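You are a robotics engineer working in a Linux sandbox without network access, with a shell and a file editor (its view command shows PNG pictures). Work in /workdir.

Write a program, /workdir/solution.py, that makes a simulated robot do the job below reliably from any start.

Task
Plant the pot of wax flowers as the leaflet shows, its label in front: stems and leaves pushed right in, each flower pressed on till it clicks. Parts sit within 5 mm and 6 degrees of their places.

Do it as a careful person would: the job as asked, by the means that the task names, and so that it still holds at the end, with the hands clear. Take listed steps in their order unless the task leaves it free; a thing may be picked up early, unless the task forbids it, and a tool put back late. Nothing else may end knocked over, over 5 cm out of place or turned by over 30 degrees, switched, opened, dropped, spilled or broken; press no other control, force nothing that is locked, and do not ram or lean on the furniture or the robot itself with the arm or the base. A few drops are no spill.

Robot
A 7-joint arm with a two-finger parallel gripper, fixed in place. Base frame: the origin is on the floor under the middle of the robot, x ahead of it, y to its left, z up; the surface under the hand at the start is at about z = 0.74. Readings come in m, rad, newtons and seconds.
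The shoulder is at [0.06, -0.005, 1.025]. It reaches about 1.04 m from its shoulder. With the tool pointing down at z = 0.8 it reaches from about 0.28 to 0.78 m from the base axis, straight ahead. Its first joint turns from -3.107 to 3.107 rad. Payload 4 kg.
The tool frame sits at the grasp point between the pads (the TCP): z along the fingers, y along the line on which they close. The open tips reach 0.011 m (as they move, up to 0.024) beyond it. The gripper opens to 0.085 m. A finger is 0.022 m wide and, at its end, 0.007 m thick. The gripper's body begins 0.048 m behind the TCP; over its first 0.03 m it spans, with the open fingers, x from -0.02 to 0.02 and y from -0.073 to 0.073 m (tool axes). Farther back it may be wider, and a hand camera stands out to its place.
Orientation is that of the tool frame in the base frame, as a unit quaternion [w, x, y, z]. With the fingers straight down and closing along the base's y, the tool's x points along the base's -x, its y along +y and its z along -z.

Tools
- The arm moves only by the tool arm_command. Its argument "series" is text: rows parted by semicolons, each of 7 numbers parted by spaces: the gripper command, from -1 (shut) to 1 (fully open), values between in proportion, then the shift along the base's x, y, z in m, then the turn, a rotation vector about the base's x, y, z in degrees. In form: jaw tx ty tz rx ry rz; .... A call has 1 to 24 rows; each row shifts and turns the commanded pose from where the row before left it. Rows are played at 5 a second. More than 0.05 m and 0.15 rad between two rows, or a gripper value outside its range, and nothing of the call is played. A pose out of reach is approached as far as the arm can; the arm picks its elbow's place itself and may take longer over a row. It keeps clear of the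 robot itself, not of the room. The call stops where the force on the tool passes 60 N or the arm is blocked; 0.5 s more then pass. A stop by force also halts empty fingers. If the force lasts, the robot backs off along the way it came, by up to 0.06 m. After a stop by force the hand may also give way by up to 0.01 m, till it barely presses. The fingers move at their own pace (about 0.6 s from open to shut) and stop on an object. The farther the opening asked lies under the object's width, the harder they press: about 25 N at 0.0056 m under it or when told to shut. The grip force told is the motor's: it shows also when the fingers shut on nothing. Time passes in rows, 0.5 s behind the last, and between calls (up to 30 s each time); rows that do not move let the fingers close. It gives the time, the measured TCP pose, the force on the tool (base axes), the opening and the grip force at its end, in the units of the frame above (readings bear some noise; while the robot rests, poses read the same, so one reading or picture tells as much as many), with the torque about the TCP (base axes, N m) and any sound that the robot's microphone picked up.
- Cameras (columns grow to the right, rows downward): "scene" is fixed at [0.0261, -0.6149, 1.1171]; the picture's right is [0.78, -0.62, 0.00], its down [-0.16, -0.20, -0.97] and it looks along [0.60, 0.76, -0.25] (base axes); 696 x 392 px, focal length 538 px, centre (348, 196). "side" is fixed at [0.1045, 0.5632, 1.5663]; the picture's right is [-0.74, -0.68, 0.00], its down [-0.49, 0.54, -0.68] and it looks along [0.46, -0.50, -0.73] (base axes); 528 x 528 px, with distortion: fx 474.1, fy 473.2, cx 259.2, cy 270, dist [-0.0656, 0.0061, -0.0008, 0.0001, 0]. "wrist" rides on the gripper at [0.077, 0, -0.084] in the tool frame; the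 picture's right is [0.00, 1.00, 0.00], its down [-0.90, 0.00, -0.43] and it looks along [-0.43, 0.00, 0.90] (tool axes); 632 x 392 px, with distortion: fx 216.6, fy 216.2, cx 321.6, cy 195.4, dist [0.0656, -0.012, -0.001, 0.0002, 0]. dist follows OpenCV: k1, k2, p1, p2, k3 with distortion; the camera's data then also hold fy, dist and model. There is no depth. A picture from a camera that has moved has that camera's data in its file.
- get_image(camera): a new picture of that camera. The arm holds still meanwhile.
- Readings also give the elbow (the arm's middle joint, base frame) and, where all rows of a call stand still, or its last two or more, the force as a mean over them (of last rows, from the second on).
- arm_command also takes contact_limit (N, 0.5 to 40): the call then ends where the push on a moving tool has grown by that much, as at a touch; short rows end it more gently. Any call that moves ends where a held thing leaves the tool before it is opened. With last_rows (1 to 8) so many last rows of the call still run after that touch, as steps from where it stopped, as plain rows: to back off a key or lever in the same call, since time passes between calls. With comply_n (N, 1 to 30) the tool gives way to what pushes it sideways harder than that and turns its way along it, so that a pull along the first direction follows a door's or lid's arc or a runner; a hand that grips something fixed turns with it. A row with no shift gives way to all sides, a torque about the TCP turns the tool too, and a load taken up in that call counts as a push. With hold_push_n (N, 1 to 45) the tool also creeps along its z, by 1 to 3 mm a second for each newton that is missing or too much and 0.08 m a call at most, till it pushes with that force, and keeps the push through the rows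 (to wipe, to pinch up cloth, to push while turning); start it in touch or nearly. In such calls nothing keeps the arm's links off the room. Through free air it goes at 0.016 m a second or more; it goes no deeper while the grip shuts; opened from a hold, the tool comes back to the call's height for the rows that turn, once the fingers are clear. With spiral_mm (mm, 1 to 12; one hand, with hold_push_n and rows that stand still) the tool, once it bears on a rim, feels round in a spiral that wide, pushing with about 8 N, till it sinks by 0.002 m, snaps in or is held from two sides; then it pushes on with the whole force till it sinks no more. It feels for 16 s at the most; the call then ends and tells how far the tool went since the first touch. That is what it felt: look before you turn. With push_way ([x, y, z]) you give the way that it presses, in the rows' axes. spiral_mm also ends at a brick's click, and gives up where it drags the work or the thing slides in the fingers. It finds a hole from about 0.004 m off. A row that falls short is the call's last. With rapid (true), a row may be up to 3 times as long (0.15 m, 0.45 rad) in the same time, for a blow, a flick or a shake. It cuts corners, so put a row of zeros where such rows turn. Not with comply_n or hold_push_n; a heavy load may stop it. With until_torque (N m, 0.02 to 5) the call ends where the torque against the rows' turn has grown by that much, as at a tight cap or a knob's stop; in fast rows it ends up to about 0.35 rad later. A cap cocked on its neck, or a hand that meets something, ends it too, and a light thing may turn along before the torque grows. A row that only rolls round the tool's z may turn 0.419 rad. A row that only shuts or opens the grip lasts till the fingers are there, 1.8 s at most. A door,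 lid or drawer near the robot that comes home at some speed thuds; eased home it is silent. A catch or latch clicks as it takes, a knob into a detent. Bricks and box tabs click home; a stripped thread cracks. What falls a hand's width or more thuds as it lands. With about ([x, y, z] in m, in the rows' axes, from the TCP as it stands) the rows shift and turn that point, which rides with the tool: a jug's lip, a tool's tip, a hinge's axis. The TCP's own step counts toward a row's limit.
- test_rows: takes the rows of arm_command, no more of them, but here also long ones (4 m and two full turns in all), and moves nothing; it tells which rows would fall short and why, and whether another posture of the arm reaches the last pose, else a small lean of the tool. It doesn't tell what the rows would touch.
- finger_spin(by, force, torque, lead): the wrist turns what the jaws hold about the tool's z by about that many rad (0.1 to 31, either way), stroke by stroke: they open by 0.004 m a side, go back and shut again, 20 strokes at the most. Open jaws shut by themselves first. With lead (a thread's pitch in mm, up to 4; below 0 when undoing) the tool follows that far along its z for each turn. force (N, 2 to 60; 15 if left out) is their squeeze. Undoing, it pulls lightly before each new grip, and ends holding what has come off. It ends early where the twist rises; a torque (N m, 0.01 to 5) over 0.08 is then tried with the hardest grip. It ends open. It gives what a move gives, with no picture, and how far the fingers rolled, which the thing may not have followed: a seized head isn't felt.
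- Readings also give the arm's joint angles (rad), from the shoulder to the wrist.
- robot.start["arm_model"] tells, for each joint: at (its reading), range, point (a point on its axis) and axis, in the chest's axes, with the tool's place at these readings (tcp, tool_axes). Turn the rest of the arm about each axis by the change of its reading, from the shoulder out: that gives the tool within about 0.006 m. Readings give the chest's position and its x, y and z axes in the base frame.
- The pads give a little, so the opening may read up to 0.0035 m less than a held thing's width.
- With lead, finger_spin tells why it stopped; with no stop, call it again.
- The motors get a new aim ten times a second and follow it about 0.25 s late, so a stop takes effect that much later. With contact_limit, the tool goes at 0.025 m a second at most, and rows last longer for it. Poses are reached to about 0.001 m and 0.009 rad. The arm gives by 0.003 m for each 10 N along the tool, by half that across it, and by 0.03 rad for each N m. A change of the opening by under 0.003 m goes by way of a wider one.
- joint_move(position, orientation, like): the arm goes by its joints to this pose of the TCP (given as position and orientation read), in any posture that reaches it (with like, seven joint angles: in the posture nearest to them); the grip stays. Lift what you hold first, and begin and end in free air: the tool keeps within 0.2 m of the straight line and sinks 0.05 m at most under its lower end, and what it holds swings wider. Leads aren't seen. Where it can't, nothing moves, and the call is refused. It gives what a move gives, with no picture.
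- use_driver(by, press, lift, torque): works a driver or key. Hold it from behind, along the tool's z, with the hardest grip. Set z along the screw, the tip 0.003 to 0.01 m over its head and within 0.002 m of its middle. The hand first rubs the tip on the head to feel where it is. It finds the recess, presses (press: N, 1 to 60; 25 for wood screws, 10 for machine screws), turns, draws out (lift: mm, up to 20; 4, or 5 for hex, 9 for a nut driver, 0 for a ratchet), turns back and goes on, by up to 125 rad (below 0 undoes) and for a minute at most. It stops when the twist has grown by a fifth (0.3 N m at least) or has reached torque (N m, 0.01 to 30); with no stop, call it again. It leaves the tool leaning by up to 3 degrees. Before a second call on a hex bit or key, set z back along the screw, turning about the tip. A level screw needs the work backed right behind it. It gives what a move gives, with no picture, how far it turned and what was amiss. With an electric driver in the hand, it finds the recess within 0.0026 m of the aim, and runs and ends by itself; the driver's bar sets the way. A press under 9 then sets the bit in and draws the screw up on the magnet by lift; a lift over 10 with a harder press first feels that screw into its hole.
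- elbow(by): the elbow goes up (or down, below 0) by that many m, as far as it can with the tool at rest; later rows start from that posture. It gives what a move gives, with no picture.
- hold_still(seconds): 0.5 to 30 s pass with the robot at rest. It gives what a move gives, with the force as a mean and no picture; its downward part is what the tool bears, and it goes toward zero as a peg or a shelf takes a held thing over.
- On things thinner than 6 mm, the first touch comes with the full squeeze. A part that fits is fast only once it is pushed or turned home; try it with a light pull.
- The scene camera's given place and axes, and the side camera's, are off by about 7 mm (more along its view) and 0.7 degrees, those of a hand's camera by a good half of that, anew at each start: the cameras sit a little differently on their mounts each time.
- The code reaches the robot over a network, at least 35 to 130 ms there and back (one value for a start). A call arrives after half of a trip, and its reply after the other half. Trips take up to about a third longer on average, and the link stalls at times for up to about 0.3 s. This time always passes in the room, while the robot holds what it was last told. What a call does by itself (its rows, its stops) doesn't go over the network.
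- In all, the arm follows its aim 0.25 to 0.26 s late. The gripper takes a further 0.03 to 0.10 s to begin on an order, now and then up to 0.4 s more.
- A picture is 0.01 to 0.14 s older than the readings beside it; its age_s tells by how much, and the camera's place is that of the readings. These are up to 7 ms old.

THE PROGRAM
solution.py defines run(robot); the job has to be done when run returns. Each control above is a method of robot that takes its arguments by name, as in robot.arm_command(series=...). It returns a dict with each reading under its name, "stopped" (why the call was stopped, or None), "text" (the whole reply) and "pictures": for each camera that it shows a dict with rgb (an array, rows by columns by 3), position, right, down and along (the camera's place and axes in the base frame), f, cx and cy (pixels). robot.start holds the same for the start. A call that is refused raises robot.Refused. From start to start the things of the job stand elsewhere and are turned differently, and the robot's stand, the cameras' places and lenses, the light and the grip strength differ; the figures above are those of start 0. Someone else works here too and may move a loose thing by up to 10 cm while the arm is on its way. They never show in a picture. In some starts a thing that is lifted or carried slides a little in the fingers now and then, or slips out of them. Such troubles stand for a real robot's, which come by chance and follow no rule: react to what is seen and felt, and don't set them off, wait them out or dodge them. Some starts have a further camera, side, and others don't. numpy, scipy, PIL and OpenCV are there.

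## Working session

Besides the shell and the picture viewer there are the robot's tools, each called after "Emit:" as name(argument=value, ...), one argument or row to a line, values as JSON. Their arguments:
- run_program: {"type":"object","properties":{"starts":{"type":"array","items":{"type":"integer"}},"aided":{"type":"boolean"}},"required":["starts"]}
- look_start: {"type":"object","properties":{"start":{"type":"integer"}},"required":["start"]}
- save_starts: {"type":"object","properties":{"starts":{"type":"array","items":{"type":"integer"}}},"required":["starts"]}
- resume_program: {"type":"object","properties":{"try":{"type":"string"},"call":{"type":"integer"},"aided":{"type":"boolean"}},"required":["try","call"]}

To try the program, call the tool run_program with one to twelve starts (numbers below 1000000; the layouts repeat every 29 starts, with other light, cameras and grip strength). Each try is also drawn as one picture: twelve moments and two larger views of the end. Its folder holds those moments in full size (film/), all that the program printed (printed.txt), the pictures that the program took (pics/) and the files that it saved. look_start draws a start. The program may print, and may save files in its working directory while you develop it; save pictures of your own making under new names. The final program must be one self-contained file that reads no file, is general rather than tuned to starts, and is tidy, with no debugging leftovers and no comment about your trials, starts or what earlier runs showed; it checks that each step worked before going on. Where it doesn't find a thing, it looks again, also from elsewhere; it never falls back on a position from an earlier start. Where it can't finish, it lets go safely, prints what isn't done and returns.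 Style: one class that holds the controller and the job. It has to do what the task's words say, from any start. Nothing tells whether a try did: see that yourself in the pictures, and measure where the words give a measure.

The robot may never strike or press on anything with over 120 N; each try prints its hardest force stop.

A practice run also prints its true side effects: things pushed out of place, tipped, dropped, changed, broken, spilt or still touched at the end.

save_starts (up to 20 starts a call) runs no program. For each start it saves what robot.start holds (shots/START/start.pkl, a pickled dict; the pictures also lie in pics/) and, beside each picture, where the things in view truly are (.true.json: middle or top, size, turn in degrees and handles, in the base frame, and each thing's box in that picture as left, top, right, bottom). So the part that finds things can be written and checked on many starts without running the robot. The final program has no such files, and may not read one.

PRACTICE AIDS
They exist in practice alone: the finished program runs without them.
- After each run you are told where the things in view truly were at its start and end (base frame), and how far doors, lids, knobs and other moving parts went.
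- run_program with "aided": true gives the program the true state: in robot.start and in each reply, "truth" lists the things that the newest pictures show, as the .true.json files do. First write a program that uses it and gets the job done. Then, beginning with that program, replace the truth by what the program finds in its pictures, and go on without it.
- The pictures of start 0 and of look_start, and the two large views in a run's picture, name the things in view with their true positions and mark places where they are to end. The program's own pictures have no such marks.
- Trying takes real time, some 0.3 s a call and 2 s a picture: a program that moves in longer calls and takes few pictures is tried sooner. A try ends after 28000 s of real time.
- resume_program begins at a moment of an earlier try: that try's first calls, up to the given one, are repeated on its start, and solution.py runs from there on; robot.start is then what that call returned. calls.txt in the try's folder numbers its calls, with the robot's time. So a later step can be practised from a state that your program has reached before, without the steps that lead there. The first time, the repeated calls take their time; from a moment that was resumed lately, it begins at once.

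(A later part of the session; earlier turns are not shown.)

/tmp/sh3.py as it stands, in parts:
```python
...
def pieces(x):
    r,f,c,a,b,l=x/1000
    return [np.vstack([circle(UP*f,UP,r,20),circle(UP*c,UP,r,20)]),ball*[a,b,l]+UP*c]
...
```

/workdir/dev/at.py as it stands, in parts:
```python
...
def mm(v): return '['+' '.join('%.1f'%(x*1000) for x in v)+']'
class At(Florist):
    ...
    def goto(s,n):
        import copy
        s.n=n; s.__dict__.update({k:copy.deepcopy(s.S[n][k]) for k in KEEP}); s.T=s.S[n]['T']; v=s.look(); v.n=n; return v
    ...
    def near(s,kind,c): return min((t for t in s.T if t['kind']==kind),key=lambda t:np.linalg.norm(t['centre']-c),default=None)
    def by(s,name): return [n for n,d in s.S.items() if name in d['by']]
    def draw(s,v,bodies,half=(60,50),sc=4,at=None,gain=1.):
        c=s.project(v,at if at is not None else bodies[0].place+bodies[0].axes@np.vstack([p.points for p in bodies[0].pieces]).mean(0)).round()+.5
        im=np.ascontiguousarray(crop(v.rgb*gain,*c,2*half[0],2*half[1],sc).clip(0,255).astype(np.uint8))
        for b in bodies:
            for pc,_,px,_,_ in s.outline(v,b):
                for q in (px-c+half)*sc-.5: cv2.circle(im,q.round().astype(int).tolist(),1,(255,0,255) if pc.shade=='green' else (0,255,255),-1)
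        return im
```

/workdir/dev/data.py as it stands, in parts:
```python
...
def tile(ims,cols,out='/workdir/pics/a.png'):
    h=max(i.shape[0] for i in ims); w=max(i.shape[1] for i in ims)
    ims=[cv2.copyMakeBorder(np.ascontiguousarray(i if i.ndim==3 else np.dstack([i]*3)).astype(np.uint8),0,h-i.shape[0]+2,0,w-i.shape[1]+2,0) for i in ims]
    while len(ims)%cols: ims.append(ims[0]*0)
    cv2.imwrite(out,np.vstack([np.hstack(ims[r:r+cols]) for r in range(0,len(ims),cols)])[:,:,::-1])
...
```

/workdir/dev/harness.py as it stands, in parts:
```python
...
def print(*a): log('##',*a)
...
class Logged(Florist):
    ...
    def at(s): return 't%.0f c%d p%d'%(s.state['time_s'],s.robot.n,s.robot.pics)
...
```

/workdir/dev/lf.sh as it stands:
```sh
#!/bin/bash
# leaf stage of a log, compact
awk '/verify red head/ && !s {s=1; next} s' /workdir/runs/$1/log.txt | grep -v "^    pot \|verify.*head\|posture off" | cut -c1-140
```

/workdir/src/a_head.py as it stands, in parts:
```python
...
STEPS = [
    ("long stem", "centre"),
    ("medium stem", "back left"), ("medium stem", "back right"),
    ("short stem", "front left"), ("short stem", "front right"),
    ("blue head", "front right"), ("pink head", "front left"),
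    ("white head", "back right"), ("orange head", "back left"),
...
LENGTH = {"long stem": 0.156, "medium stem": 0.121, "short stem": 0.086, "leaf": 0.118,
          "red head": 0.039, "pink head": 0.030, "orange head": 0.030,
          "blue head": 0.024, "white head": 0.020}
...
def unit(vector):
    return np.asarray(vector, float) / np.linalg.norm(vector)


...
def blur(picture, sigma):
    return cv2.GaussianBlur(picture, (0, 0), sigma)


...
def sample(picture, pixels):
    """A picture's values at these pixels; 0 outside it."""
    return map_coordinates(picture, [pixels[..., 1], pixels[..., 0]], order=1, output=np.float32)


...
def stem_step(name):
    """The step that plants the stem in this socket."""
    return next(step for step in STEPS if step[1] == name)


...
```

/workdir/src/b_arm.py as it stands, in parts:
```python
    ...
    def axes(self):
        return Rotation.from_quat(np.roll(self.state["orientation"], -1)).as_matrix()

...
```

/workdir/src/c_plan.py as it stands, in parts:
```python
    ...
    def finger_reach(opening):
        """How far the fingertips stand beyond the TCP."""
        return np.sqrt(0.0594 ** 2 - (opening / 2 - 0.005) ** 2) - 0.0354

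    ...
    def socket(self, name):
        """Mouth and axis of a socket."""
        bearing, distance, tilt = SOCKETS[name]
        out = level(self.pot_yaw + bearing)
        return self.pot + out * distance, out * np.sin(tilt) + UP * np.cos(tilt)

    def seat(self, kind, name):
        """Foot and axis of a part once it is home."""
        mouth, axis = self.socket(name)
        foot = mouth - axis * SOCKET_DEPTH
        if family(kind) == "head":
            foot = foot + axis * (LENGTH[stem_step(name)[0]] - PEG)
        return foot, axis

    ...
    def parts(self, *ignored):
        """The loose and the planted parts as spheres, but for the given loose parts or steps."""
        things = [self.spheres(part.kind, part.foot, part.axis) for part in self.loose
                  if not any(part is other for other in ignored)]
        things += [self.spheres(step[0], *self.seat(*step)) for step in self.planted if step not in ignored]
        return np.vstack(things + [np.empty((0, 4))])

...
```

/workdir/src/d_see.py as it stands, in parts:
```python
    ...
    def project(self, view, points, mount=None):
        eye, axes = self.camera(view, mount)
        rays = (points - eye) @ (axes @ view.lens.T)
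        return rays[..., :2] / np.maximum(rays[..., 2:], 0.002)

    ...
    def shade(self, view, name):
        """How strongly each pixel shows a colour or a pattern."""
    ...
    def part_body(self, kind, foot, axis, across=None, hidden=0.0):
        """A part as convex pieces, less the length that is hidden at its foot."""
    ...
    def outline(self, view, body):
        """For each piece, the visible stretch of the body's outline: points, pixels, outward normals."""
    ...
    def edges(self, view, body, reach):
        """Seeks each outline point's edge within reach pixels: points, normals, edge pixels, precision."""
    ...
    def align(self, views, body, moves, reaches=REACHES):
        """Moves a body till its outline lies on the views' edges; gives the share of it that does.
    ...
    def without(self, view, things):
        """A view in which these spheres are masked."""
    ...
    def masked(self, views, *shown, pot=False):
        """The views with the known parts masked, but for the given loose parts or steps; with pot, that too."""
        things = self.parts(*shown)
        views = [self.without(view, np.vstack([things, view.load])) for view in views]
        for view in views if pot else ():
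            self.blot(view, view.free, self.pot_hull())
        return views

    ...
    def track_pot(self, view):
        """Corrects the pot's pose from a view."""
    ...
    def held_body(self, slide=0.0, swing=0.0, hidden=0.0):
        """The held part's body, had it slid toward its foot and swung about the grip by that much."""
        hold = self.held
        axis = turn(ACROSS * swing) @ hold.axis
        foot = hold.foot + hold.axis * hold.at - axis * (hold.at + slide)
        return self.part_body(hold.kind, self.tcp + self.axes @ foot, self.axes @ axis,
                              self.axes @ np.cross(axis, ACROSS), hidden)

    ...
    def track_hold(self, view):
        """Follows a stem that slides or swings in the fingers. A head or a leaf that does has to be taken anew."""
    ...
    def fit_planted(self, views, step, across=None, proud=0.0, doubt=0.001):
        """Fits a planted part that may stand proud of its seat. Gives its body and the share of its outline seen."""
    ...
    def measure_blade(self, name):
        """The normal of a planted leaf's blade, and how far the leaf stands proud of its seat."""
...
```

View /workdir/pics/a.png

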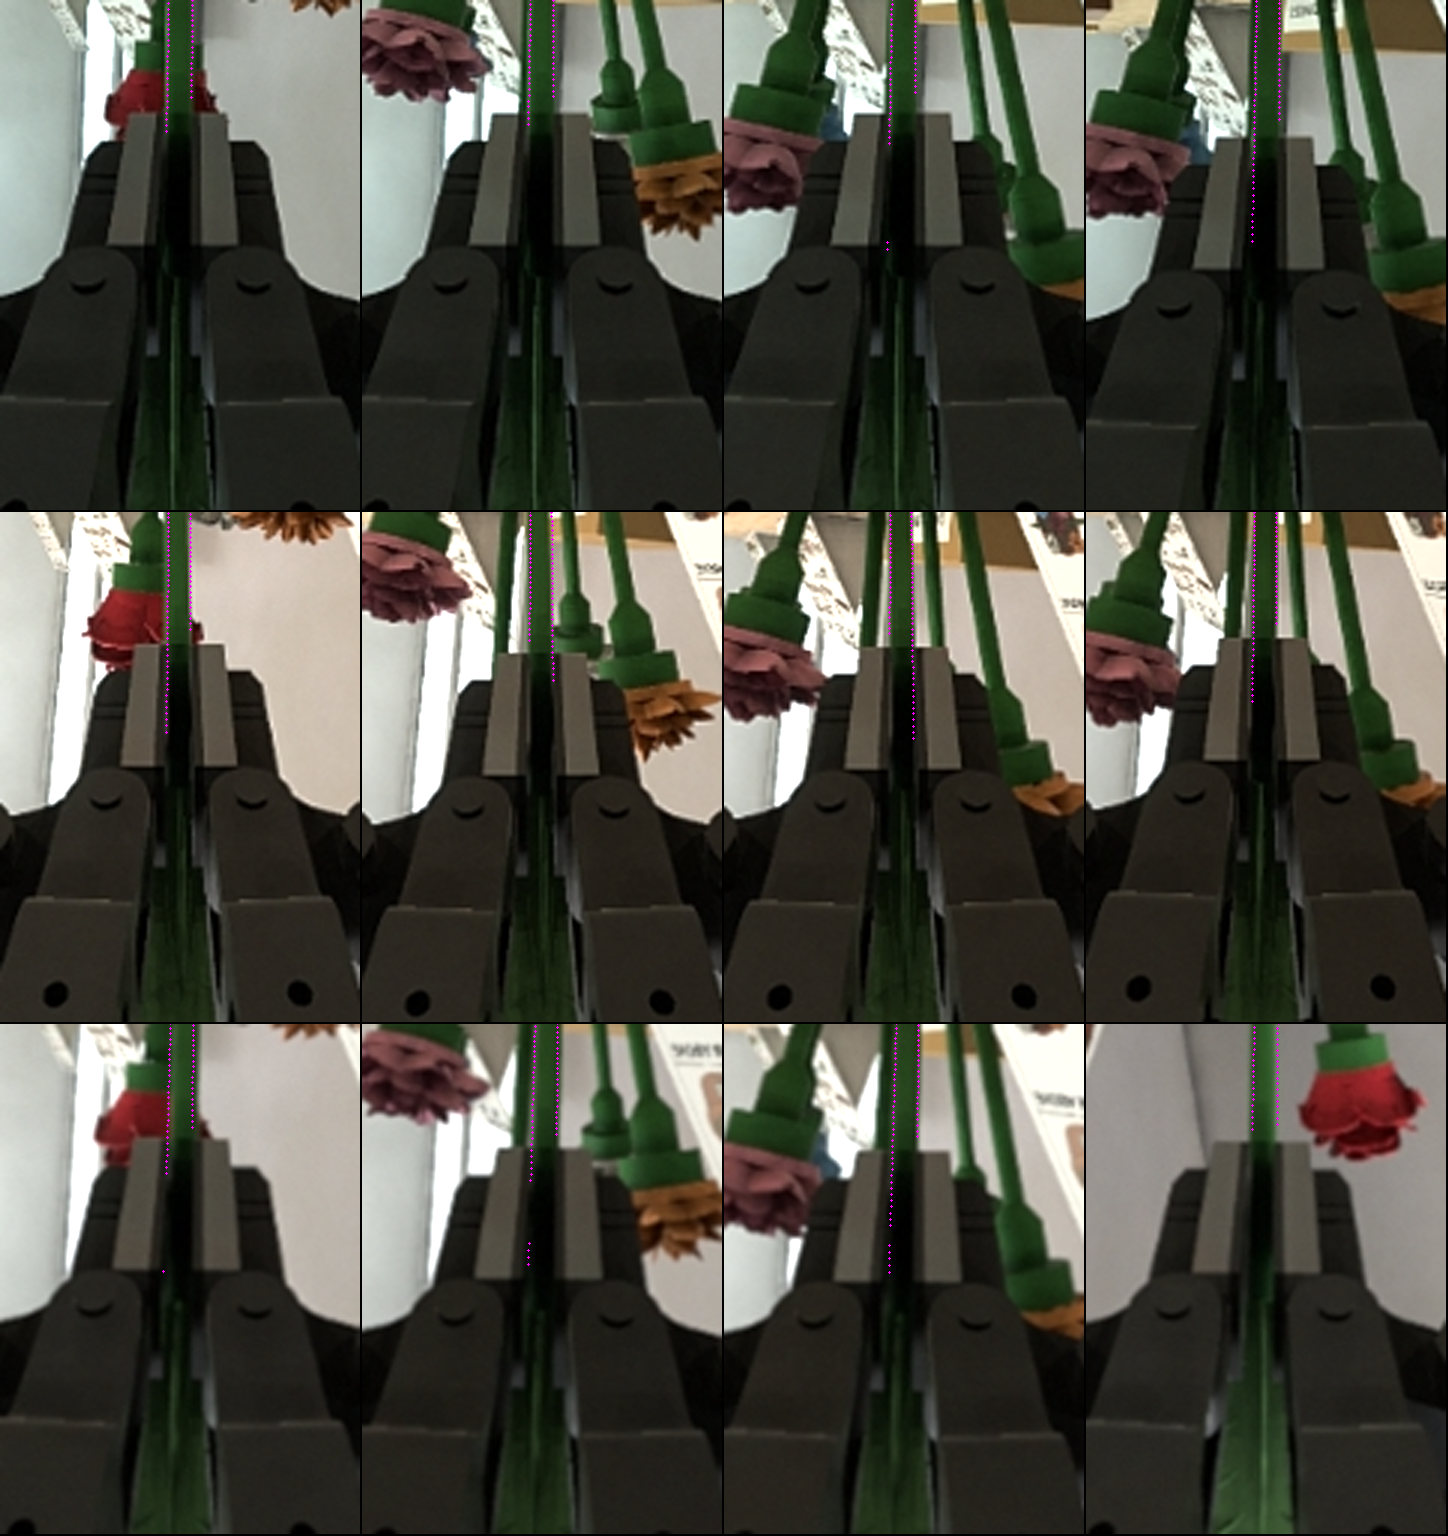

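```bash
cd /workdir; cat > /tmp/l1.py <<'EOF'
exec(open('dev/at.py').read())
ims=[]
for r,ns in (('027_start0',(136,137,138,139,143)),('027_start44',(150,151,152,153,183)),('027_start57',None)):
    s=At(r)
    if ns is None: ns=list(range(186,190))+[197]
    for n in ns:
        v=s.goto(n); 
        if s.held is None: continue
        b=s.held_body(); v=s.without(v,s.parts())
        ims.append(s.draw(v,[b],(36,45),4,at=s.tcp+s.axes@(s.held.foot),gain=1.5))
tile(ims,5)
EOF
python /tmp/l1.py; for f in runs/0{18,19,20,21,22,23,24,25,27}*/log.txt; do awk -v f=$f '/ lean .* room /{k=$1" "$2; l=$0} /left the tool/{print f, "SLIP", substr(l,1,70), "|", substr($0,1,50)}' $f; done; for f in runs/0{18,19,20,21,22,23,24,25}*/log.txt; do awk -v f=$f '/ lean .* room /{k=$1" "$2; d=0} /press/{d=1} /SLID (lifted|hold|gripped)/ && !d {print f, k, $0; d=1}' $f; done | cut -c1-150
```

```text
runs/024_start32/log.txt SLIP leaf t 678.8 lean 45 at 0.058 skew 0 room 26.4 cost 0.0 [ 0.75  0.64   |   !! stop 693.9 stopped in row 1: the held thing l
runs/024_start51/log.txt SLIP pink head t 271.2 lean 0 at 0.019 skew 0 room 52.0 cost 0.0 [-0.23  0. |   !! stop 289.3 the held thing left the tool; the 
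runs/024_start57/log.txt SLIP leaf t 885.2 lean 45 at 0.058 skew 0 room 26.4 cost 0.2 [-0.1   0.63   |   !! stop 901.7 the held thing left the tool; the 
runs/024_start57/log.txt SLIP leaf t 1163.6 lean 45 at 0.058 skew 0 room 26.4 cost 0.2 [-0.1   0.63  |   !! stop 1176.5 stopped in row 1: the held thing 
runs/025_start66/log.txt SLIP pink head t 174.1 lean 10 at 0.019 skew 0 room 44.3 cost 0.3 [-0.87  1 |   !! stop 189.5 stopped in row 4: the held thing l
runs/025_start77/log.txt SLIP pink head t 257.9 lean 10 at 0.019 skew 0 room 49.2 cost 0.0 [-0.38  0 |   !! stop 271.8 stopped in row 5: the held thing l
runs/027_start0/log.txt SLIP leaf t778 c570 p153 lean 105 at 0.058 skew 0 room 38.2 cost 0.1 |   !! stop t807 c586 p157 stopped in row 6: the hel
runs/027_start0/log.txt SLIP leaf t875 c636 p173 lean 40 at 0.058 skew 0 room 23.2 cost 0.5 |   !! stop t896 c650 p177 the held thing left the t
runs/027_start44/log.txt SLIP leaf t823 c571 p156 lean 40 at 0.058 skew 0 room 23.2 cost 0.0 |   !! stop t840 c585 p160 stopped in row 5: the hel
runs/024_start32/log.txt leaf t    !! SLID gripped 537.6 [-5.  -0.1  0.1] dtilt -1.0 w 0.0059 
runs/024_start57/log.txt leaf t    !! SLID gripped 568.7 [-1.4  0.5  3. ] dtilt -2.1 w 0.0056 
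runs/024_start57/log.txt leaf t    !! SLID hold 697.5 [-0.8 -0.6 -0.7] dtilt 128.8 w 0.0058 
runs/024_start57/log.txt leaf t    !! SLID hold 803.4 [-0.5  0.1  0. ] dtilt 130.1 w 0.0061 
runs/024_start57/log.txt leaf t    !! SLID hold 975.2 [-1.2  0.7  0.3] dtilt 130.9 w 0.0063 
runs/024_start57/log.txt leaf t    !! SLID hold 1081.2 [0.3 0.4 1. ] dtilt 129.9 w 0.006 
runs/024_start57/log.txt leaf t    !! SLID hold 1252.0 [-0.2 -0.6  0.5] dtilt 131.0 w 0.006 
runs/025_start75/log.txt leaf t    !! SLID lifted 183.8 [-0.7  0.1  3. ] dtilt -1.1 w 0.006 
runs/025_start82/log.txt blue head    !! SLID lifted 254.6 [ 2.5 -0.1  3.1] dtilt 11.8 w 0.0447 awk: fatal: cannot open file `runs/019*/log.txt' for reading: No such file or directory
awk: fatal: cannot open file `runs/020*/log.txt' for reading: No such file or directory
awk: fatal: cannot open file `runs/021*/log.txt' for reading: No such file or directory
awk: fatal: cannot open file `runs/022*/log.txt' for reading: No such file or directory
awk: fatal: cannot open file `runs/019*/log.txt' for reading: No such file or directory
awk: fatal: cannot open file `runs/020*/log.txt' for reading: No such file or directory
awk: fatal: cannot open file `runs/021*/log.txt' for reading: No such file or directory
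awk: fatal: cannot open file `runs/022*/log.txt' for reading: No such file or directory
```

View /workdir/pics/a.png

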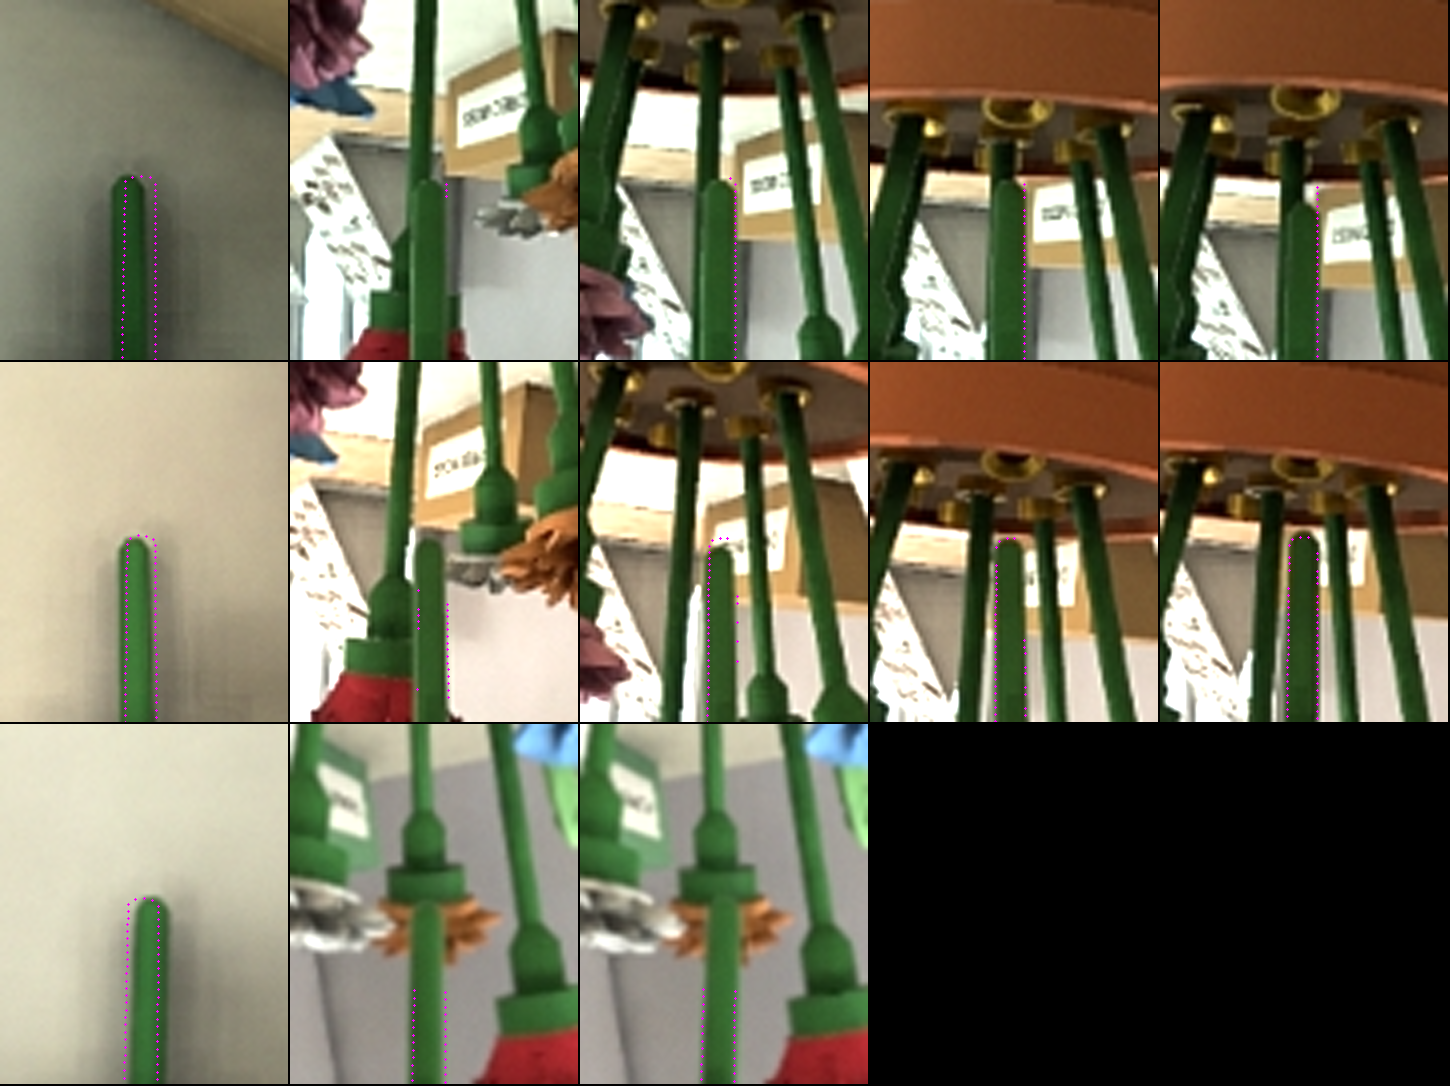

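```bash
cd /workdir; grep -B6 -A8 "not where it was" runs/027_start57/log.txt runs/027_start32/log.txt -h | cut -c1-140; dev/lf.sh 027_start57 | grep -v tracked | head -60; for f in runs/027*/log.txt; do grep -c "snap" $f; grep -c "stem top" $f; done; grep -h "inside" runs/027*/log.txt | tr -d '\n '
```

```text
    verify short stem 0.72 top off [0.6 1.8 -0.3] err [-1.3 0.2 -1.0] tilt 14/15 t310 c254 p75
  inspected blue head True [0.7 -0.0 0.0] tilt 0/0 0.95 3 t337 c267 p78
    verify short stem 0.86 top off [1.3 1.0 -0.5] err [-0.9 -0.1 -1.3] tilt 15/15 t355 c275 p80
blue head t355 c275 p80 lean 0 at 0.018 skew 0 room 43.4 cost 0.0
    tracked [-0.6 -0.3 0.0] tilt 0/0 0.95 moved 0.7 t366 c281 p81
    tracked !![-66.1 -9.0 0.2] tilt 0/0 0.00 moved 0.0 t368 c283 p82
## Setback: the blue head is not where it was.
   t368 c283 p82
  !! posture off [ 0.025   0.0307  0.      2.1223  0.      0.2992 -0.    ] [ 0.278  0.024  0.267  2.126 -0.049  0.305  0.051]
  !! posture off [ 0.025   0.0307  0.      2.1223  0.      0.2992 -0.    ] [ 0.279  0.026  0.267  2.126 -0.042  0.305  0.044]
    pot score [0.48 0.05]
    leaflet 0.74
    holder 0.85
 found 7 True t416 c321 p94 12 views
    leaf True [0.746 0.47  0.745] [1.0 0.5 0.0] tilt 90/90 yaw 0
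--
  set down [0.48  0.443 0.745] [-0.69 -0.73 -0.  ] t785 c549 p151
  press 2 [1.0 -1.2 20.2] [-0.8 0.7 1.0] [-0.1, -0.1, 0.5] True
  inspected leaf True [-0.8 0.1 0.0] tilt 90/90 yaw -0 0.99 3 t820 c563 p154
leaf t820 c563 p154 lean 50 at 0.058 skew 0 room 29.5 cost 0.6
    tracked [-0.3 -0.3 -0.3] tilt 90/90 yaw -0 0.95 moved 0.3 t828 c568 p155
    tracked !![14.0 61.0 11.7] tilt 90/90 yaw -13 0.00 moved 0.2 t829 c570 p156
## Setback: the leaf is not where it was.
   t829 c570 p156
  refused joint_move it found no way there; nothing moved
  refused joint_move it found no way there; nothing moved
  refused joint_move it found no way there; nothing moved
  refused joint_move it found no way there; nothing moved
  refused joint_move it found no way there; nothing moved
## Setback: a move was refused.
   t866 c607 p167
leaf t790 c573 p158 lean 40 at 0.058 skew 0 room 17.8 cost 0.6
    hold 0.53 slide 2 swing 0 [1.1 0.2 1.5]
    inhand [1.8 -0.1 1.5] tilt 25/21 w 0.006
  fit left room 13.2 cost 2.0
    hold 0.86 slide 0 swing 0 [0.1 0.4 0. ]
    inhand [1.0 0.2 1.3] tilt 25/21 w 0.006
    hold 0.86 slide 2 swing 0 [ 0.7 -0.1  1.4]
    inhand [2.2 0.3 3.2] tilt 25/21 w 0.006
  press 3 [-0.1 0.0 21.3] [0.6 -1.1 10.9] [0.1, -0.9, -0.6] True
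  press 5 [0.6 -1.1 10.9] [-1.0 0.1 0.5] [-0.2, -0.4, 0.3] False
    inside [0.49]
    blade leaf 0.29 top off [4.4 -2.1 0.3] err !![-3.3 -2.6 -18.1] tilt 27/30 t865 c624 p169
  blade error -41.1 proud 0.4 ('true yaw -75', '[-2.9 4.8 18.5]')
    blade leaf 0.39 top off [1.6 -0.5 -1.4] err !![-2.2 -0.8 -13.3] tilt 26/28 t889 c644 p173
  blade error -60.4 proud -1.4 ('true yaw -80', '[-1.2 2.8 11.9]')
    blade leaf 0.82 top off [2.0 -1.7 0.6] err [-0.0 -0.4 -0.4] tilt 26/26 t917 c666 p177
  blade error 1.4 proud 0.6 ('true yaw -0', '[0.0 0.9 1.0]')
leaf t917 c666 p177 lean 45 at 0.058 skew 20 room 26.7 cost 0.8
  set down [0.44  0.473 0.745] [-0.63 -0.78 -0.  ] t937 c682 p181
  press 2 [0.1 -0.0 19.9] [-0.1 -0.7 0.3] [-0.4, 0.5, 1.0] True
  inspected leaf True [0.5 -0.3 0.0] tilt 90/90 yaw 0 0.99 3 t985 c704 p184
leaf t985 c704 p184 lean 45 at 0.058 skew 0 room 26.4 cost 0.2
    hold 0.87 slide 0 swing -5 [-3.7 -0.6  3.4]
    inhand [-0.2 -0.6 -0.4] tilt 30/26 w 0.0058
## Setback: the leaf has slid in the fingers.
   t1012 c724 p189
  set down [ 0.672 -0.059  0.745] [-1.   0.1  0. ] t1014 c725 p189
  press 2 [0.5 0.1 21.5] [-0.2 0.3 -0.4] [-0.4, 0.3, 1.1] True
  inspected leaf True [0.6 0.4 0.0] tilt 90/90 yaw 0 0.99 3 t1071 c751 p192
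leaf t1071 c751 p192 lean 45 at 0.058 skew 0 room 26.4 cost 0.1
    hold 0.82 slide 0 swing -1 [-0.7  0.2  0.7]
    inhand [0.2 0.5 -0.2] tilt 26/25 w 0.006
  fit right room 8.9 cost 2.7
    hold 0.83 slide 0 swing 1 [ 0.3  0.2 -0.7]
    inhand [-0.3 -0.1 -0.5] tilt 24/25 w 0.006
    hold 0.87 slide 0 swing 0 [ 0.1 -0.2 -0. ]
    inhand [-0.1 0.7 -0.1] tilt 25/25 w 0.006
  press 3 [-0.4 0.2 21.4] [0.1 -0.4 0.2] [-0.6, -0.8, -0.3] False
    inside [0.57]
    blade leaf 0.40 top off [2.5 -0.7 16.0] err !![-1.7 0.4 8.5] tilt 26/27 t1138 c800 p203
  blade error 52.7 proud 16.0 ('true yaw -82', '[-0.0 -3.1 7.5]')
    blade leaf 0.88 top off [3.1 -0.0 1.5] err [-0.5 0.0 0.0] tilt 27/26 t1171 c824 p207
  blade error -1.8 proud 1.5 ('true yaw 1', '[0.4 -1.8 1.5]')
## The pot is planted.
END t1198 c839 p211
5
5
5
10
5
5
5
5
inside[0.91]inside[0.9]inside[0.89]inside[0.19]inside[0.46]inside[0.89]inside[0.73]inside[0.65]inside[0.92]inside[0.92]inside[0.7]inside[0.83]inside[0.77]inside[0.75]inside[0.83]inside[0.93]inside[0.91]inside[0.64]inside[0.51]inside[0.8]inside[0.78]inside[0.8]inside[0.88]inside[0.9]inside[0.91]inside[0.86]inside[0.77]inside[0.49]inside[0.57]
```

```bash
cd /workdir; awk '/inspected blue/{s=1} /verify red/{s=0} s' runs/027_start32/log.txt | grep -v "^    pot \|drift 0.[0-4]\|drift -0.[0-4]" | cut -c1-130 | grep -B12 -A22 -m1 "press 8\|press 4.*\] \[[^]]* [4-9]\.[0-9]\] " | head -50; cat > /tmp/l2.py <<'EOF'
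exec(open('dev/at.py').read())
ims=[]
for r,last,name in (('027_start57',169,'left'),('027_start57',173,'left'),('027_start57',203,'right'),('027_start44',187,'left')):
    s=At(r); V=[s.goto(n) for n in range(last-2,last+1)]; s.views_of=lambda *a,**k:V; s.grip=lambda o:None
    try: s.measure_blade(name)
    except Setback as e: print(e)
    b=s.D['blade'][1]; V=s.masked(V,('leaf',name))
    for v in V: ims.append(s.draw(v,[b],(55,60),2,at=b.place+b.axes[:,2]*.075,gain=1.4))
tile(ims,6)
EOF
python /tmp/l2.py
```

```text
  press 4 [0.7 0.4 10.7] [-0.1 -1.3 1.5] [2.1, 1.4, 0.8] True
    verify pink head 0.95 top off [2.2 0.6 0.8] err [-0.8 0.9 -0.8] tilt 15/16 t489 c351 p102
  inspected white head True [-0.9 -1.6 0.0] tilt 0/0 0.90 3 t510 c362 p105
    verify medium stem 0.77 top off [1.9 1.1 0.1] err [-1.2 -0.7 -0.9] tilt 15/16 t524 c369 p107
white head t524 c369 p107 lean 0 at 0.017 skew 0 room 21.2 cost 0.0
    tracked [-0.3 2.2 0.0] tilt 0/0 0.85 moved 0.7 t531 c374 p108
    tracked [-1.6 1.6 0.0] tilt 0/0 0.78 moved 1.8 t533 c376 p109
    tracked [-1.9 1.1 0.0] tilt 0/0 0.64 moved 1.8 t535 c379 p110
    inhand [-0.2 -0.2 -0.5] tilt 14/15 w 0.0471
  fit back right room 25.9 cost 0.8
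    inhand [0.3 0.1 -0.5] tilt 14/15 w 0.0471
    stem top medium stem 0.78 top off [1.3 -2.0 0.1] err [-0.7 1.5 1.1] tilt 15/16 t544 c387 p113
  press 4 [-0.6 -0.4 11.4] [0.4 -0.2 7.3] [0.1, 0.1, 1.8] True
    inhand [0.2 -0.2 0.2] tilt 14/15 w 0.0471
    stem top medium stem 0.77 top off [2.0 -0.9 0.2] err [-0.6 1.7 1.3] tilt 15/16 t549 c392 p114
  press 4 [-0.0 0.4 10.8] [-0.5 0.7 7.4] [-0.4, -1.2, -0.6] True
    inhand [0.9 0.3 0.0] tilt 15/15 w 0.0471
    stem top medium stem 0.79 top off [1.5 -1.6 0.1] err [-0.7 1.5 1.2] tilt 15/16 t554 c397 p115
  press 4 [-0.6 0.6 11.1] [-0.6 0.4 7.6] [-1.2, 0.2, 1.6] True
    inhand [0.5 -0.4 -0.2] tilt 14/15 w 0.0471
    stem top medium stem 0.81 top off [1.4 -1.8 0.1] err [-0.8 1.6 1.2] tilt 15/16 t560 c402 p116
  press 4 [0.1 0.3 11.6] [0.4 0.1 7.4] [-0.3, 0.0, 0.2] True
    inhand [0.2 -0.1 0.0] tilt 14/15 w 0.0471
    stem top medium stem 0.86 top off [2.2 -1.4 0.2] err [-0.4 1.7 1.3] tilt 15/16 t566 c408 p117
  press 4 [-0.1 0.5 11.4] [0.4 0.8 7.6] [-0.2, 0.7, 1.9] True
    inhand [0.7 0.3 -0.6] tilt 14/15 w 0.0471
    stem top medium stem 0.71 top off [1.4 -1.3 0.1] err [-0.7 1.8 1.2] tilt 15/16 t570 c412 p118
   t574 c415 p118 ['heard: snap']
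  press 4 [-0.1 0.8 11.4] [1.2 -0.5 1.4] [0.7, 0.8, 0.7] True
    verify white head 0.79 top off [1.0 -0.8 -0.7] err [-3.6 -1.2 -1.7] tilt 14/16 t577 c419 p119
  inspected orange head True [-1.4 -0.1 0.0] tilt 0/0 0.89 3 t599 c432 p122
    verify medium stem 0.81 top off [2.3 -0.7 0.3] err [-1.2 -0.1 -0.7] tilt 15/16 t617 c440 p124
orange head t617 c440 p124 lean 10 at 0.019 skew 0 room 49.2 cost 0.0
    tracked [0.2 0.9 -0.0] tilt 0/0 0.95 moved 0.6 t628 c447 p125
    tracked [-0.3 0.8 0.1] tilt 0/0 0.87 moved 0.8 t630 c449 p126
```

View /workdir/pics/a.png

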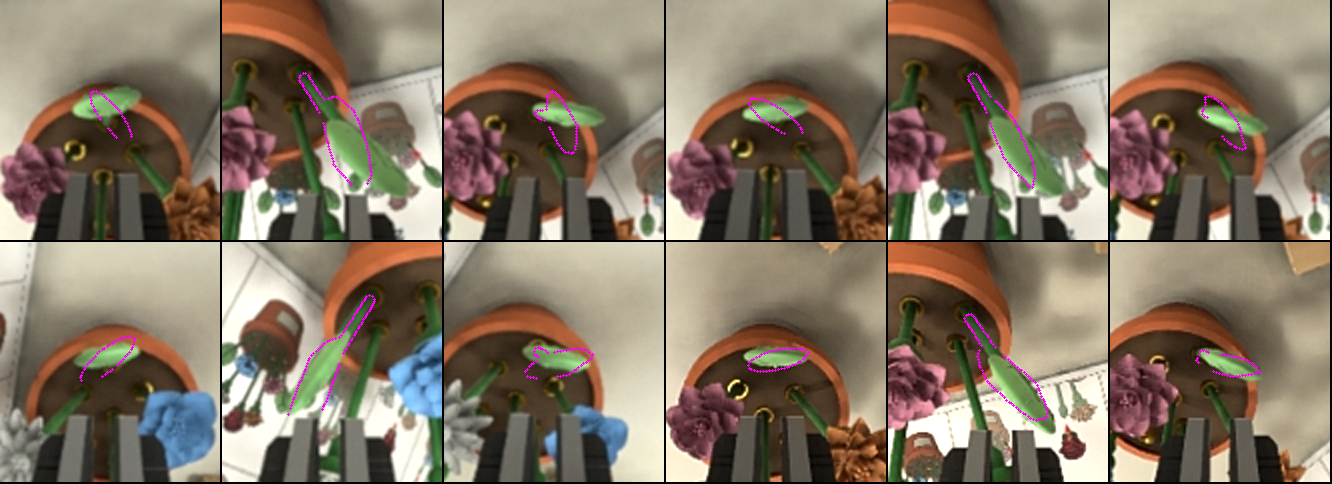

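```bash
cd /workdir; cat > /tmp/m1.py <<'EOF'
exec(open('dev/at.py').read())
for r in ('027_start0','027_start32','027_start44','027_start57'):
    s=At(r); Y=[];E=[];H=[]
    for n in s.by('observe'):
        v=s.goto(n); h=s.held
        if h is None: continue
        if 'stem' in h.kind:
            s.track_pot(v); s.track_hold(v); Y.append([(h.foot+h.axis*h.at)[1],h.foot[1]])
        elif 'head' in h.kind:
            name=[nm for k,nm in STEPS if k==h.kind][0]; st=stem_step(name); s.track_pot(v); b,su=s.fit_planted([v],st)
            c=b.place+b.axes[:,2]*LENGTH[st[0]]/2; t=s.near(st[0],c)
            if t and np.linalg.norm(c-s.tcp)<0.15: E.append((c-t['centre'])@s.axes)
            b=s.held_body(); b.pieces=b.pieces[:1] ; su=s.align([v],b,[s.axes[:,1]*0.002,s.axes[:,0]*0.001]); d=(b.place-s.tcp)@s.axes-h.foot; H.append('%s %.1f %.1f %.2f'%(h.kind[:3],d[0]*1000,d[1]*1000,su))
    print(r,'mount',mm(s.mount),'stem y',mm(np.mean(Y,0)),mm(np.std(Y,0)),'\n  planted err',mm(np.mean(E,0)),mm(np.std(E,0)),len(E)); print('  ',H)
    # fingers' midline
    D=[]
    for n in s.by('measure_pot')[:8]+s.by('inspect'):
        v=s.goto(n); w=s.state['width']
        if w>0.01: continue
        z=s.finger_reach(w)-0.008; ys=np.arange(-0.03,0.0301,0.0002); P=s.tcp+np.c_[np.full(len(ys),0.011),ys,np.full(len(ys),z)]@s.axes.T
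        s.mount=s.S[max(s.S)//2]['mount']; L=sample(s.shade(v,'light'),s.project(v,P)); G=np.abs(np.gradient(L))
        c=np.convolve(G,G); k=c[len(G)-1-40:len(G)+40].argmax()-40; D.append(k*0.1)
    print('   fingers',np.round(D,1))
EOF
python /tmp/m1.py
```

```text
027_start0 mount [3.2 1.1 3.0 0.7 -4.4 -0.4] stem y [-0.2 -0.6] [0.4 0.4] 
  planted err [-0.2 -0.1 0.7] [0.6 0.4 0.5] 4
   ['blu 0.3 0.2 0.32', 'blu 0.6 0.2 0.32', 'pin 0.2 -2.3 0.25', 'pin -0.4 -0.4 0.20', 'whi -0.2 -1.4 0.26', 'whi -0.0 0.0 0.24', 'ora -0.7 -0.1 0.44', 'ora -0.8 0.2 0.42', 'red -0.0 0.2 0.57', 'red 0.1 0.0 0.51']
   fingers [ 1.5 -0.9  0.   0.3  0.2  0.3 -0.5 -0.2 -0.3  0.5  0.  -0.1 -0.6  0.1  0.   0.5 -0.3  0.4 -0.1  0.8]
027_start32 mount [-0.8 -1.6 -3.7 8.7 0.3 0.4] stem y [0.3 0.2] [0.2 0.2] 
  planted err [-0.3 1.3 1.0] [0.7 0.5 0.3] 9
   ['blu -1.3 0.3 0.25', 'blu -0.5 1.5 0.12', 'pin -0.6 0.5 0.14', 'pin -0.7 0.8 0.17', 'whi -0.5 0.7 0.16', 'whi 0.3 -0.1 0.07', 'whi -0.2 0.1 0.11', 'whi -0.1 -0.7 0.16', 'whi 0.5 -1.0 0.16', 'whi -0.2 -0.0 0.10', 'whi -0.0 2.9 0.20', 'ora -0.1 0.3 0.26', 'ora 0.1 0.2 0.27', 'red -1.4 -0.1 0.39', 'red -1.4 1.6 0.47']
   fingers [-0.4 -0.4  4.   0.3  0.2 -0.3  0.2 -0.2 -0.4  0.7  0.4 -0.3 -0.3 -0.2 -0.8 -0.2  0.6 -0.4  0.4  0.  -0.2 -0.2  0.2]
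027_start44 mount [0.5 -1.8 -6.8 -4.2 7.0 -0.5] stem y [0.2 0.6] [0.3 0.6] 
  planted err [-0.5 -0.1 0.4] [0.5 0.4 0.5] 4
   ['blu 0.3 1.5 0.10', 'blu 1.0 2.5 0.31', 'pin 0.4 0.3 0.25', 'pin 0.2 0.1 0.26', 'whi -0.8 -0.3 0.28', 'whi -0.1 1.2 0.22', 'ora 0.2 0.3 0.54', 'ora 0.1 0.2 0.50', 'red -1.3 -0.5 0.52', 'red -0.7 0.0 0.52']
   fingers [ 0.4 -0.3  0.1  0.3  0.6 -0.2 -0.3 -0.1 -0.2 -0.5  0.3  0.1  0.6 -0.6 -0.3  0.7 -0.1 -0.2  0.6 -0.2  0.  -0.5 -0.2  0.2 -0.1 -0.1]
027_start57 mount [2.7 0.0 1.3 4.2 -5.6 -8.5] stem y [0.1 0.3] [0.2 0.5] 
  planted err [0.1 -0.0 0.5] [1.1 0.5 0.2] 4
   ['blu -0.3 0.4 0.10', 'blu 0.8 2.0 0.27', 'pin 0.2 0.4 0.14', 'pin -0.1 -1.2 0.14', 'whi -1.0 0.6 0.39', 'whi -1.0 0.3 0.39', 'ora -0.5 0.8 0.52', 'ora -0.4 0.7 0.55', 'red -0.6 -0.4 0.56', 'red -0.4 -0.5 0.57']
   fingers [ 0.6  0.5 -0.4 -0.1  0.   0.9  0.8  0.  -2.8  0.6 -0.2  0.6  0.1  0.2  0.6  0.5 -0.4  0.7  0.3 -0.1 -0.2  0.2  0.5  0.4  1.   0.3  0.3  0.5 -0.3]
```

```bash
cd /workdir; cat > /tmp/m2.py <<'EOF'
exec(open('dev/at.py').read())
s=At('027_start32'); ims=[]; st=stem_step('back right')
for n in (106,107,112,113,114,118):
    v=s.goto(n)
    if n>110: s.track_pot(v)
    b,su=s.fit_planted([v],st); t=s.near(st[0],b.place+b.axes[:,2]*.06); f,a=s.seat(*st); P=s.socket(st[1])[0]-a*.015; ax=unit(t['centre']-P)
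    tb=s.part_body(st[0],np.array(t['centre'])-ax*.0605,ax,hidden=.033)
    print(n,su,mm((b.place+b.axes[:,2]*.0605-t['centre'])@s.axes),mm((s.pot-np.r_[[x for x in s.T if 'clay' in x['name']][0]['centre'][:2],0.8133])@s.axes),t['centre'],t['tilt'],t['yaw'])
    m=s.masked([v],st)[0]
    ims.append(np.vstack([s.draw(m,[b],(28,45),5,at=b.place+b.axes[:,2]*.085,gain=1.4),s.draw(v,[tb],(28,45),5,at=b.place+b.axes[:,2]*.085,gain=1.4)]))
tile(ims,6)
EOF
python /tmp/m2.py
```

```text
106 0.70666665 [-0.3 -1.5 0.6] [-0.7 -0.0 1.0] [0.652, 0.004, 0.841] 16 -121.0
107 0.7222222 [-1.0 0.7 1.0] [0.5 0.7 0.8] [0.652, 0.004, 0.841] 16 -121.0
112 0.65 [-0.0 1.3 0.9] [1.1 0.5 0.8] [0.652, 0.004, 0.841] 16 -121.0
113 0.8372093 [-0.6 1.8 1.2] [0.5 0.6 0.9] [0.652, 0.004, 0.841] 16 -121.0
114 0.76744187 [-0.6 1.7 1.3] [0.3 0.3 0.9] [0.652, 0.004, 0.841] 16 -122.0
118 0.71428573 [-0.7 1.8 1.2] [0.4 0.4 0.9] [0.652, 0.004, 0.841] 16 -121.0
```

View /workdir/pics/a.png

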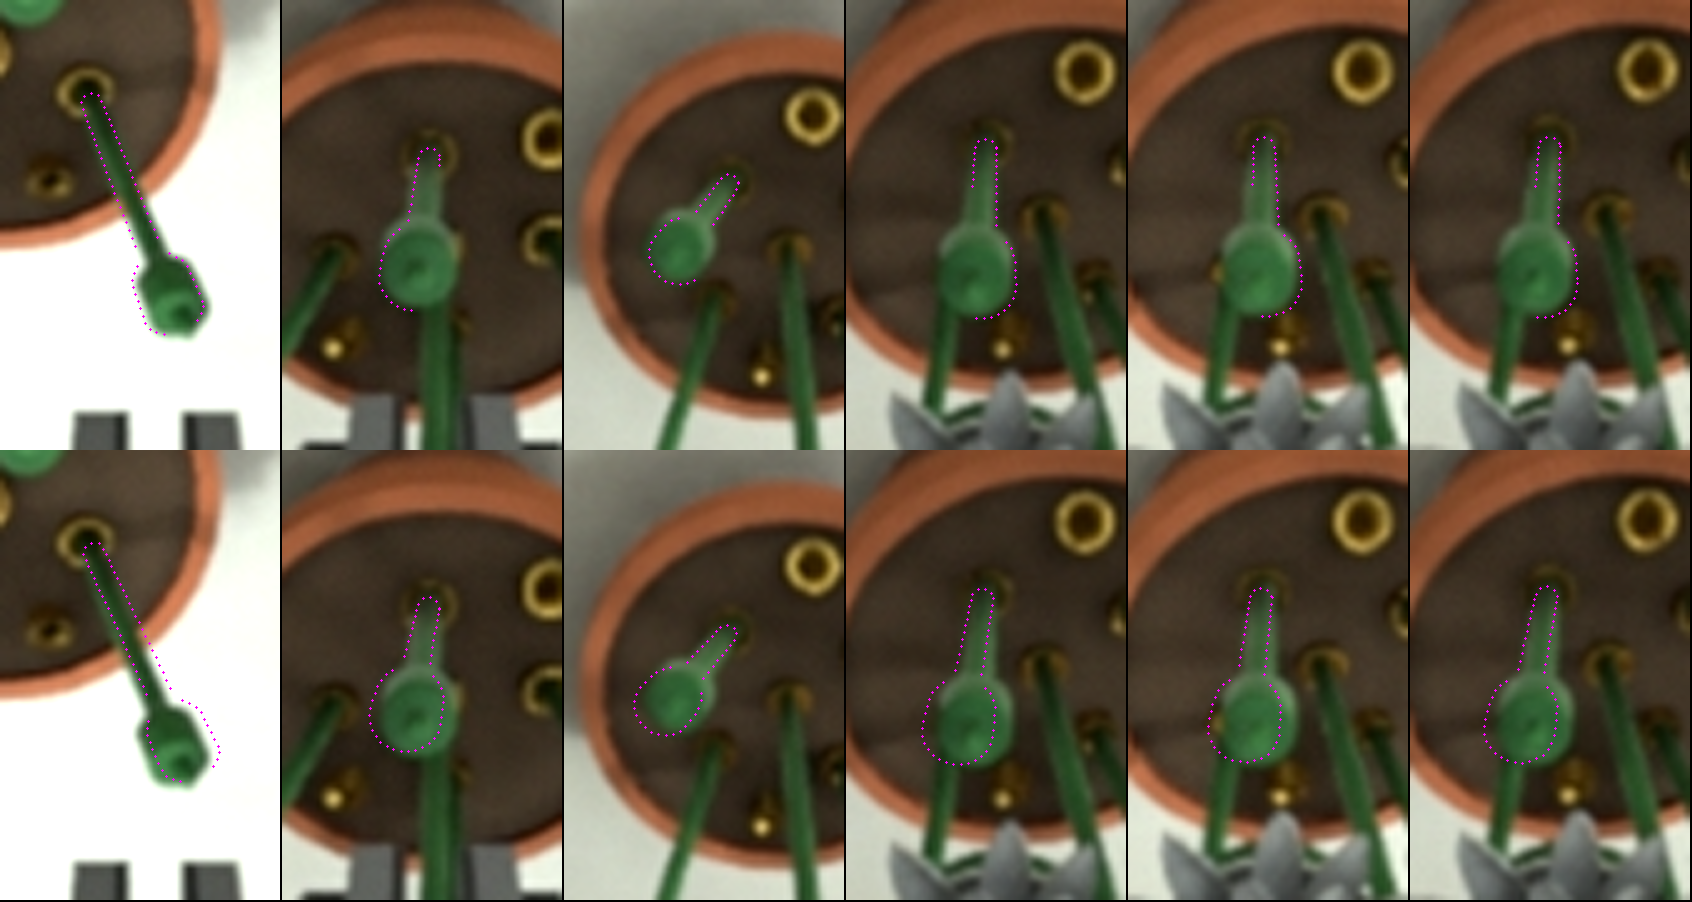

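```bash
cd /workdir; cat > /tmp/m3.py <<'EOF'
exec(open('dev/at.py').read())
def variants(s,v):
    r,g,b=cv2.split((v.rgb/s.white+0.03).astype(np.float32)); d=g-np.maximum(r,b); d2=g-(r+b)/2
    R,G,B=r**2.2,g**2.2,b**2.2; D=G-np.maximum(R,B)
    return {'now':d/(0.25*g+0.08),'blur3':d/(0.25*blur(g,3)+0.08),'const':d/0.2,'half':d/(0.1*g+0.15),'lin':D/(0.45*blur(G,4)+0.03),'min':d/(0.25*blur(cv2.erode(g,np.ones((5,5))),2)+0.11)}
for run in ('027_start0','027_start32','027_start44','027_start57'):
    s=At(run); out={}
    for n in s.by('verify')+s.by('observe'):
        v=s.goto(n)
        for st in [x for x in s.planted if 'stem' in x[0] and not any('head' in y[0] and y[1]==x[1] for y in s.planted)][:5]:
            f,a=s.seat(*st)
            if np.linalg.norm(f+a*LENGTH[st[0]]-v.eye)>0.18 or n%2: continue
            for name,m in variants(s,v).items():
                v.maps['green']=m; b,su=s.fit_planted([v],st)
                if su<0.5: continue
                w=s.masked([v],st)[0]
                for (pc,_,px,nm,sc),(_,_,e,_,sure) in zip(s.outline(w,b),s.edges(w,b,1.5)):
                    res=((e-px)*nm).sum(1)/sc*1000; bg=sample(v.rgb[:,:,1]/s.white[1],px+4*nm); k=sure>0.9
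                    out.setdefault(name,[]).append(np.c_[res[k],bg[k],np.full(k.sum(),su)])
    print(run)
    for name,L in out.items():
        L=np.vstack(L); print('  %-6s'%name,' '.join('%5.2f±%.2f(%d)'%(np.median(L[k,0]),L[k,0].std(),k.sum()) if k.any() else '-' for k in (L[:,1]<0.45,(L[:,1]>0.45)&(L[:,1]<0.9),L[:,1]>0.9)),'support %.2f'%L[:,2].mean())
EOF
python /tmp/m3.py
```

```text
027_start0
  now     0.47±0.52(1034)  0.14±0.32(227)  0.16±0.22(282) support 0.83
  blur3   0.34±0.41(1018)  0.23±0.25(227)  0.20±0.21(285) support 0.88
  const   0.28±0.39(1020)  0.26±0.23(228)  0.24±0.22(285) support 0.89
  half    0.35±0.43(1025)  0.21±0.25(227)  0.19±0.20(284) support 0.87
  lin     0.27±0.53(1016)  0.45±0.62(224)  0.17±0.68(283) support 0.81
  min     0.34±0.41(1019)  0.26±0.24(228)  0.21±0.21(284) support 0.88
027_start32
  now     0.32±0.62(741)  0.06±0.45(154) -0.25±0.42(210) support 0.84
  blur3   0.24±0.48(738)  0.14±0.38(154) -0.21±0.33(213) support 0.89
  const   0.21±0.45(745)  0.15±0.36(153) -0.10±0.27(216) support 0.90
  half    0.23±0.50(740)  0.10±0.35(153) -0.19±0.33(213) support 0.88
  lin     0.27±0.52(743)  0.71±0.75(147)  0.26±0.69(216) support 0.82
  min     0.22±0.48(740)  0.17±0.36(152) -0.17±0.29(213) support 0.89
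027_start44
  now     0.45±0.51(759)  0.07±0.39(215)  0.02±0.41(197) support 0.83
  blur3   0.32±0.44(764)  0.14±0.41(213)  0.11±0.34(198) support 0.86
  const   0.28±0.41(761)  0.13±0.39(214)  0.16±0.30(197) support 0.89
  half    0.33±0.43(760)  0.13±0.39(214)  0.12±0.25(197) support 0.87
  lin     0.25±0.53(765)  0.31±0.65(204)  0.27±0.78(194) support 0.81
  min     0.32±0.43(759)  0.15±0.42(213)  0.13±0.28(199) support 0.87
027_start57
  now     0.43±0.54(1089) -0.09±0.34(309) -0.03±0.43(234) support 0.85
  blur3   0.33±0.44(1088) -0.03±0.34(307)  0.01±0.31(236) support 0.89
  const   0.26±0.43(1088)  0.04±0.30(308)  0.11±0.28(234) support 0.90
  half    0.33±0.45(1090) -0.03±0.29(307)  0.01±0.30(235) support 0.89
  lin     0.29±0.53(1060)  0.24±0.84(311)  0.30±0.67(239) support 0.80
  min     0.32±0.44(1092)  0.01±0.30(305)  0.04±0.28(235) support 0.90
```

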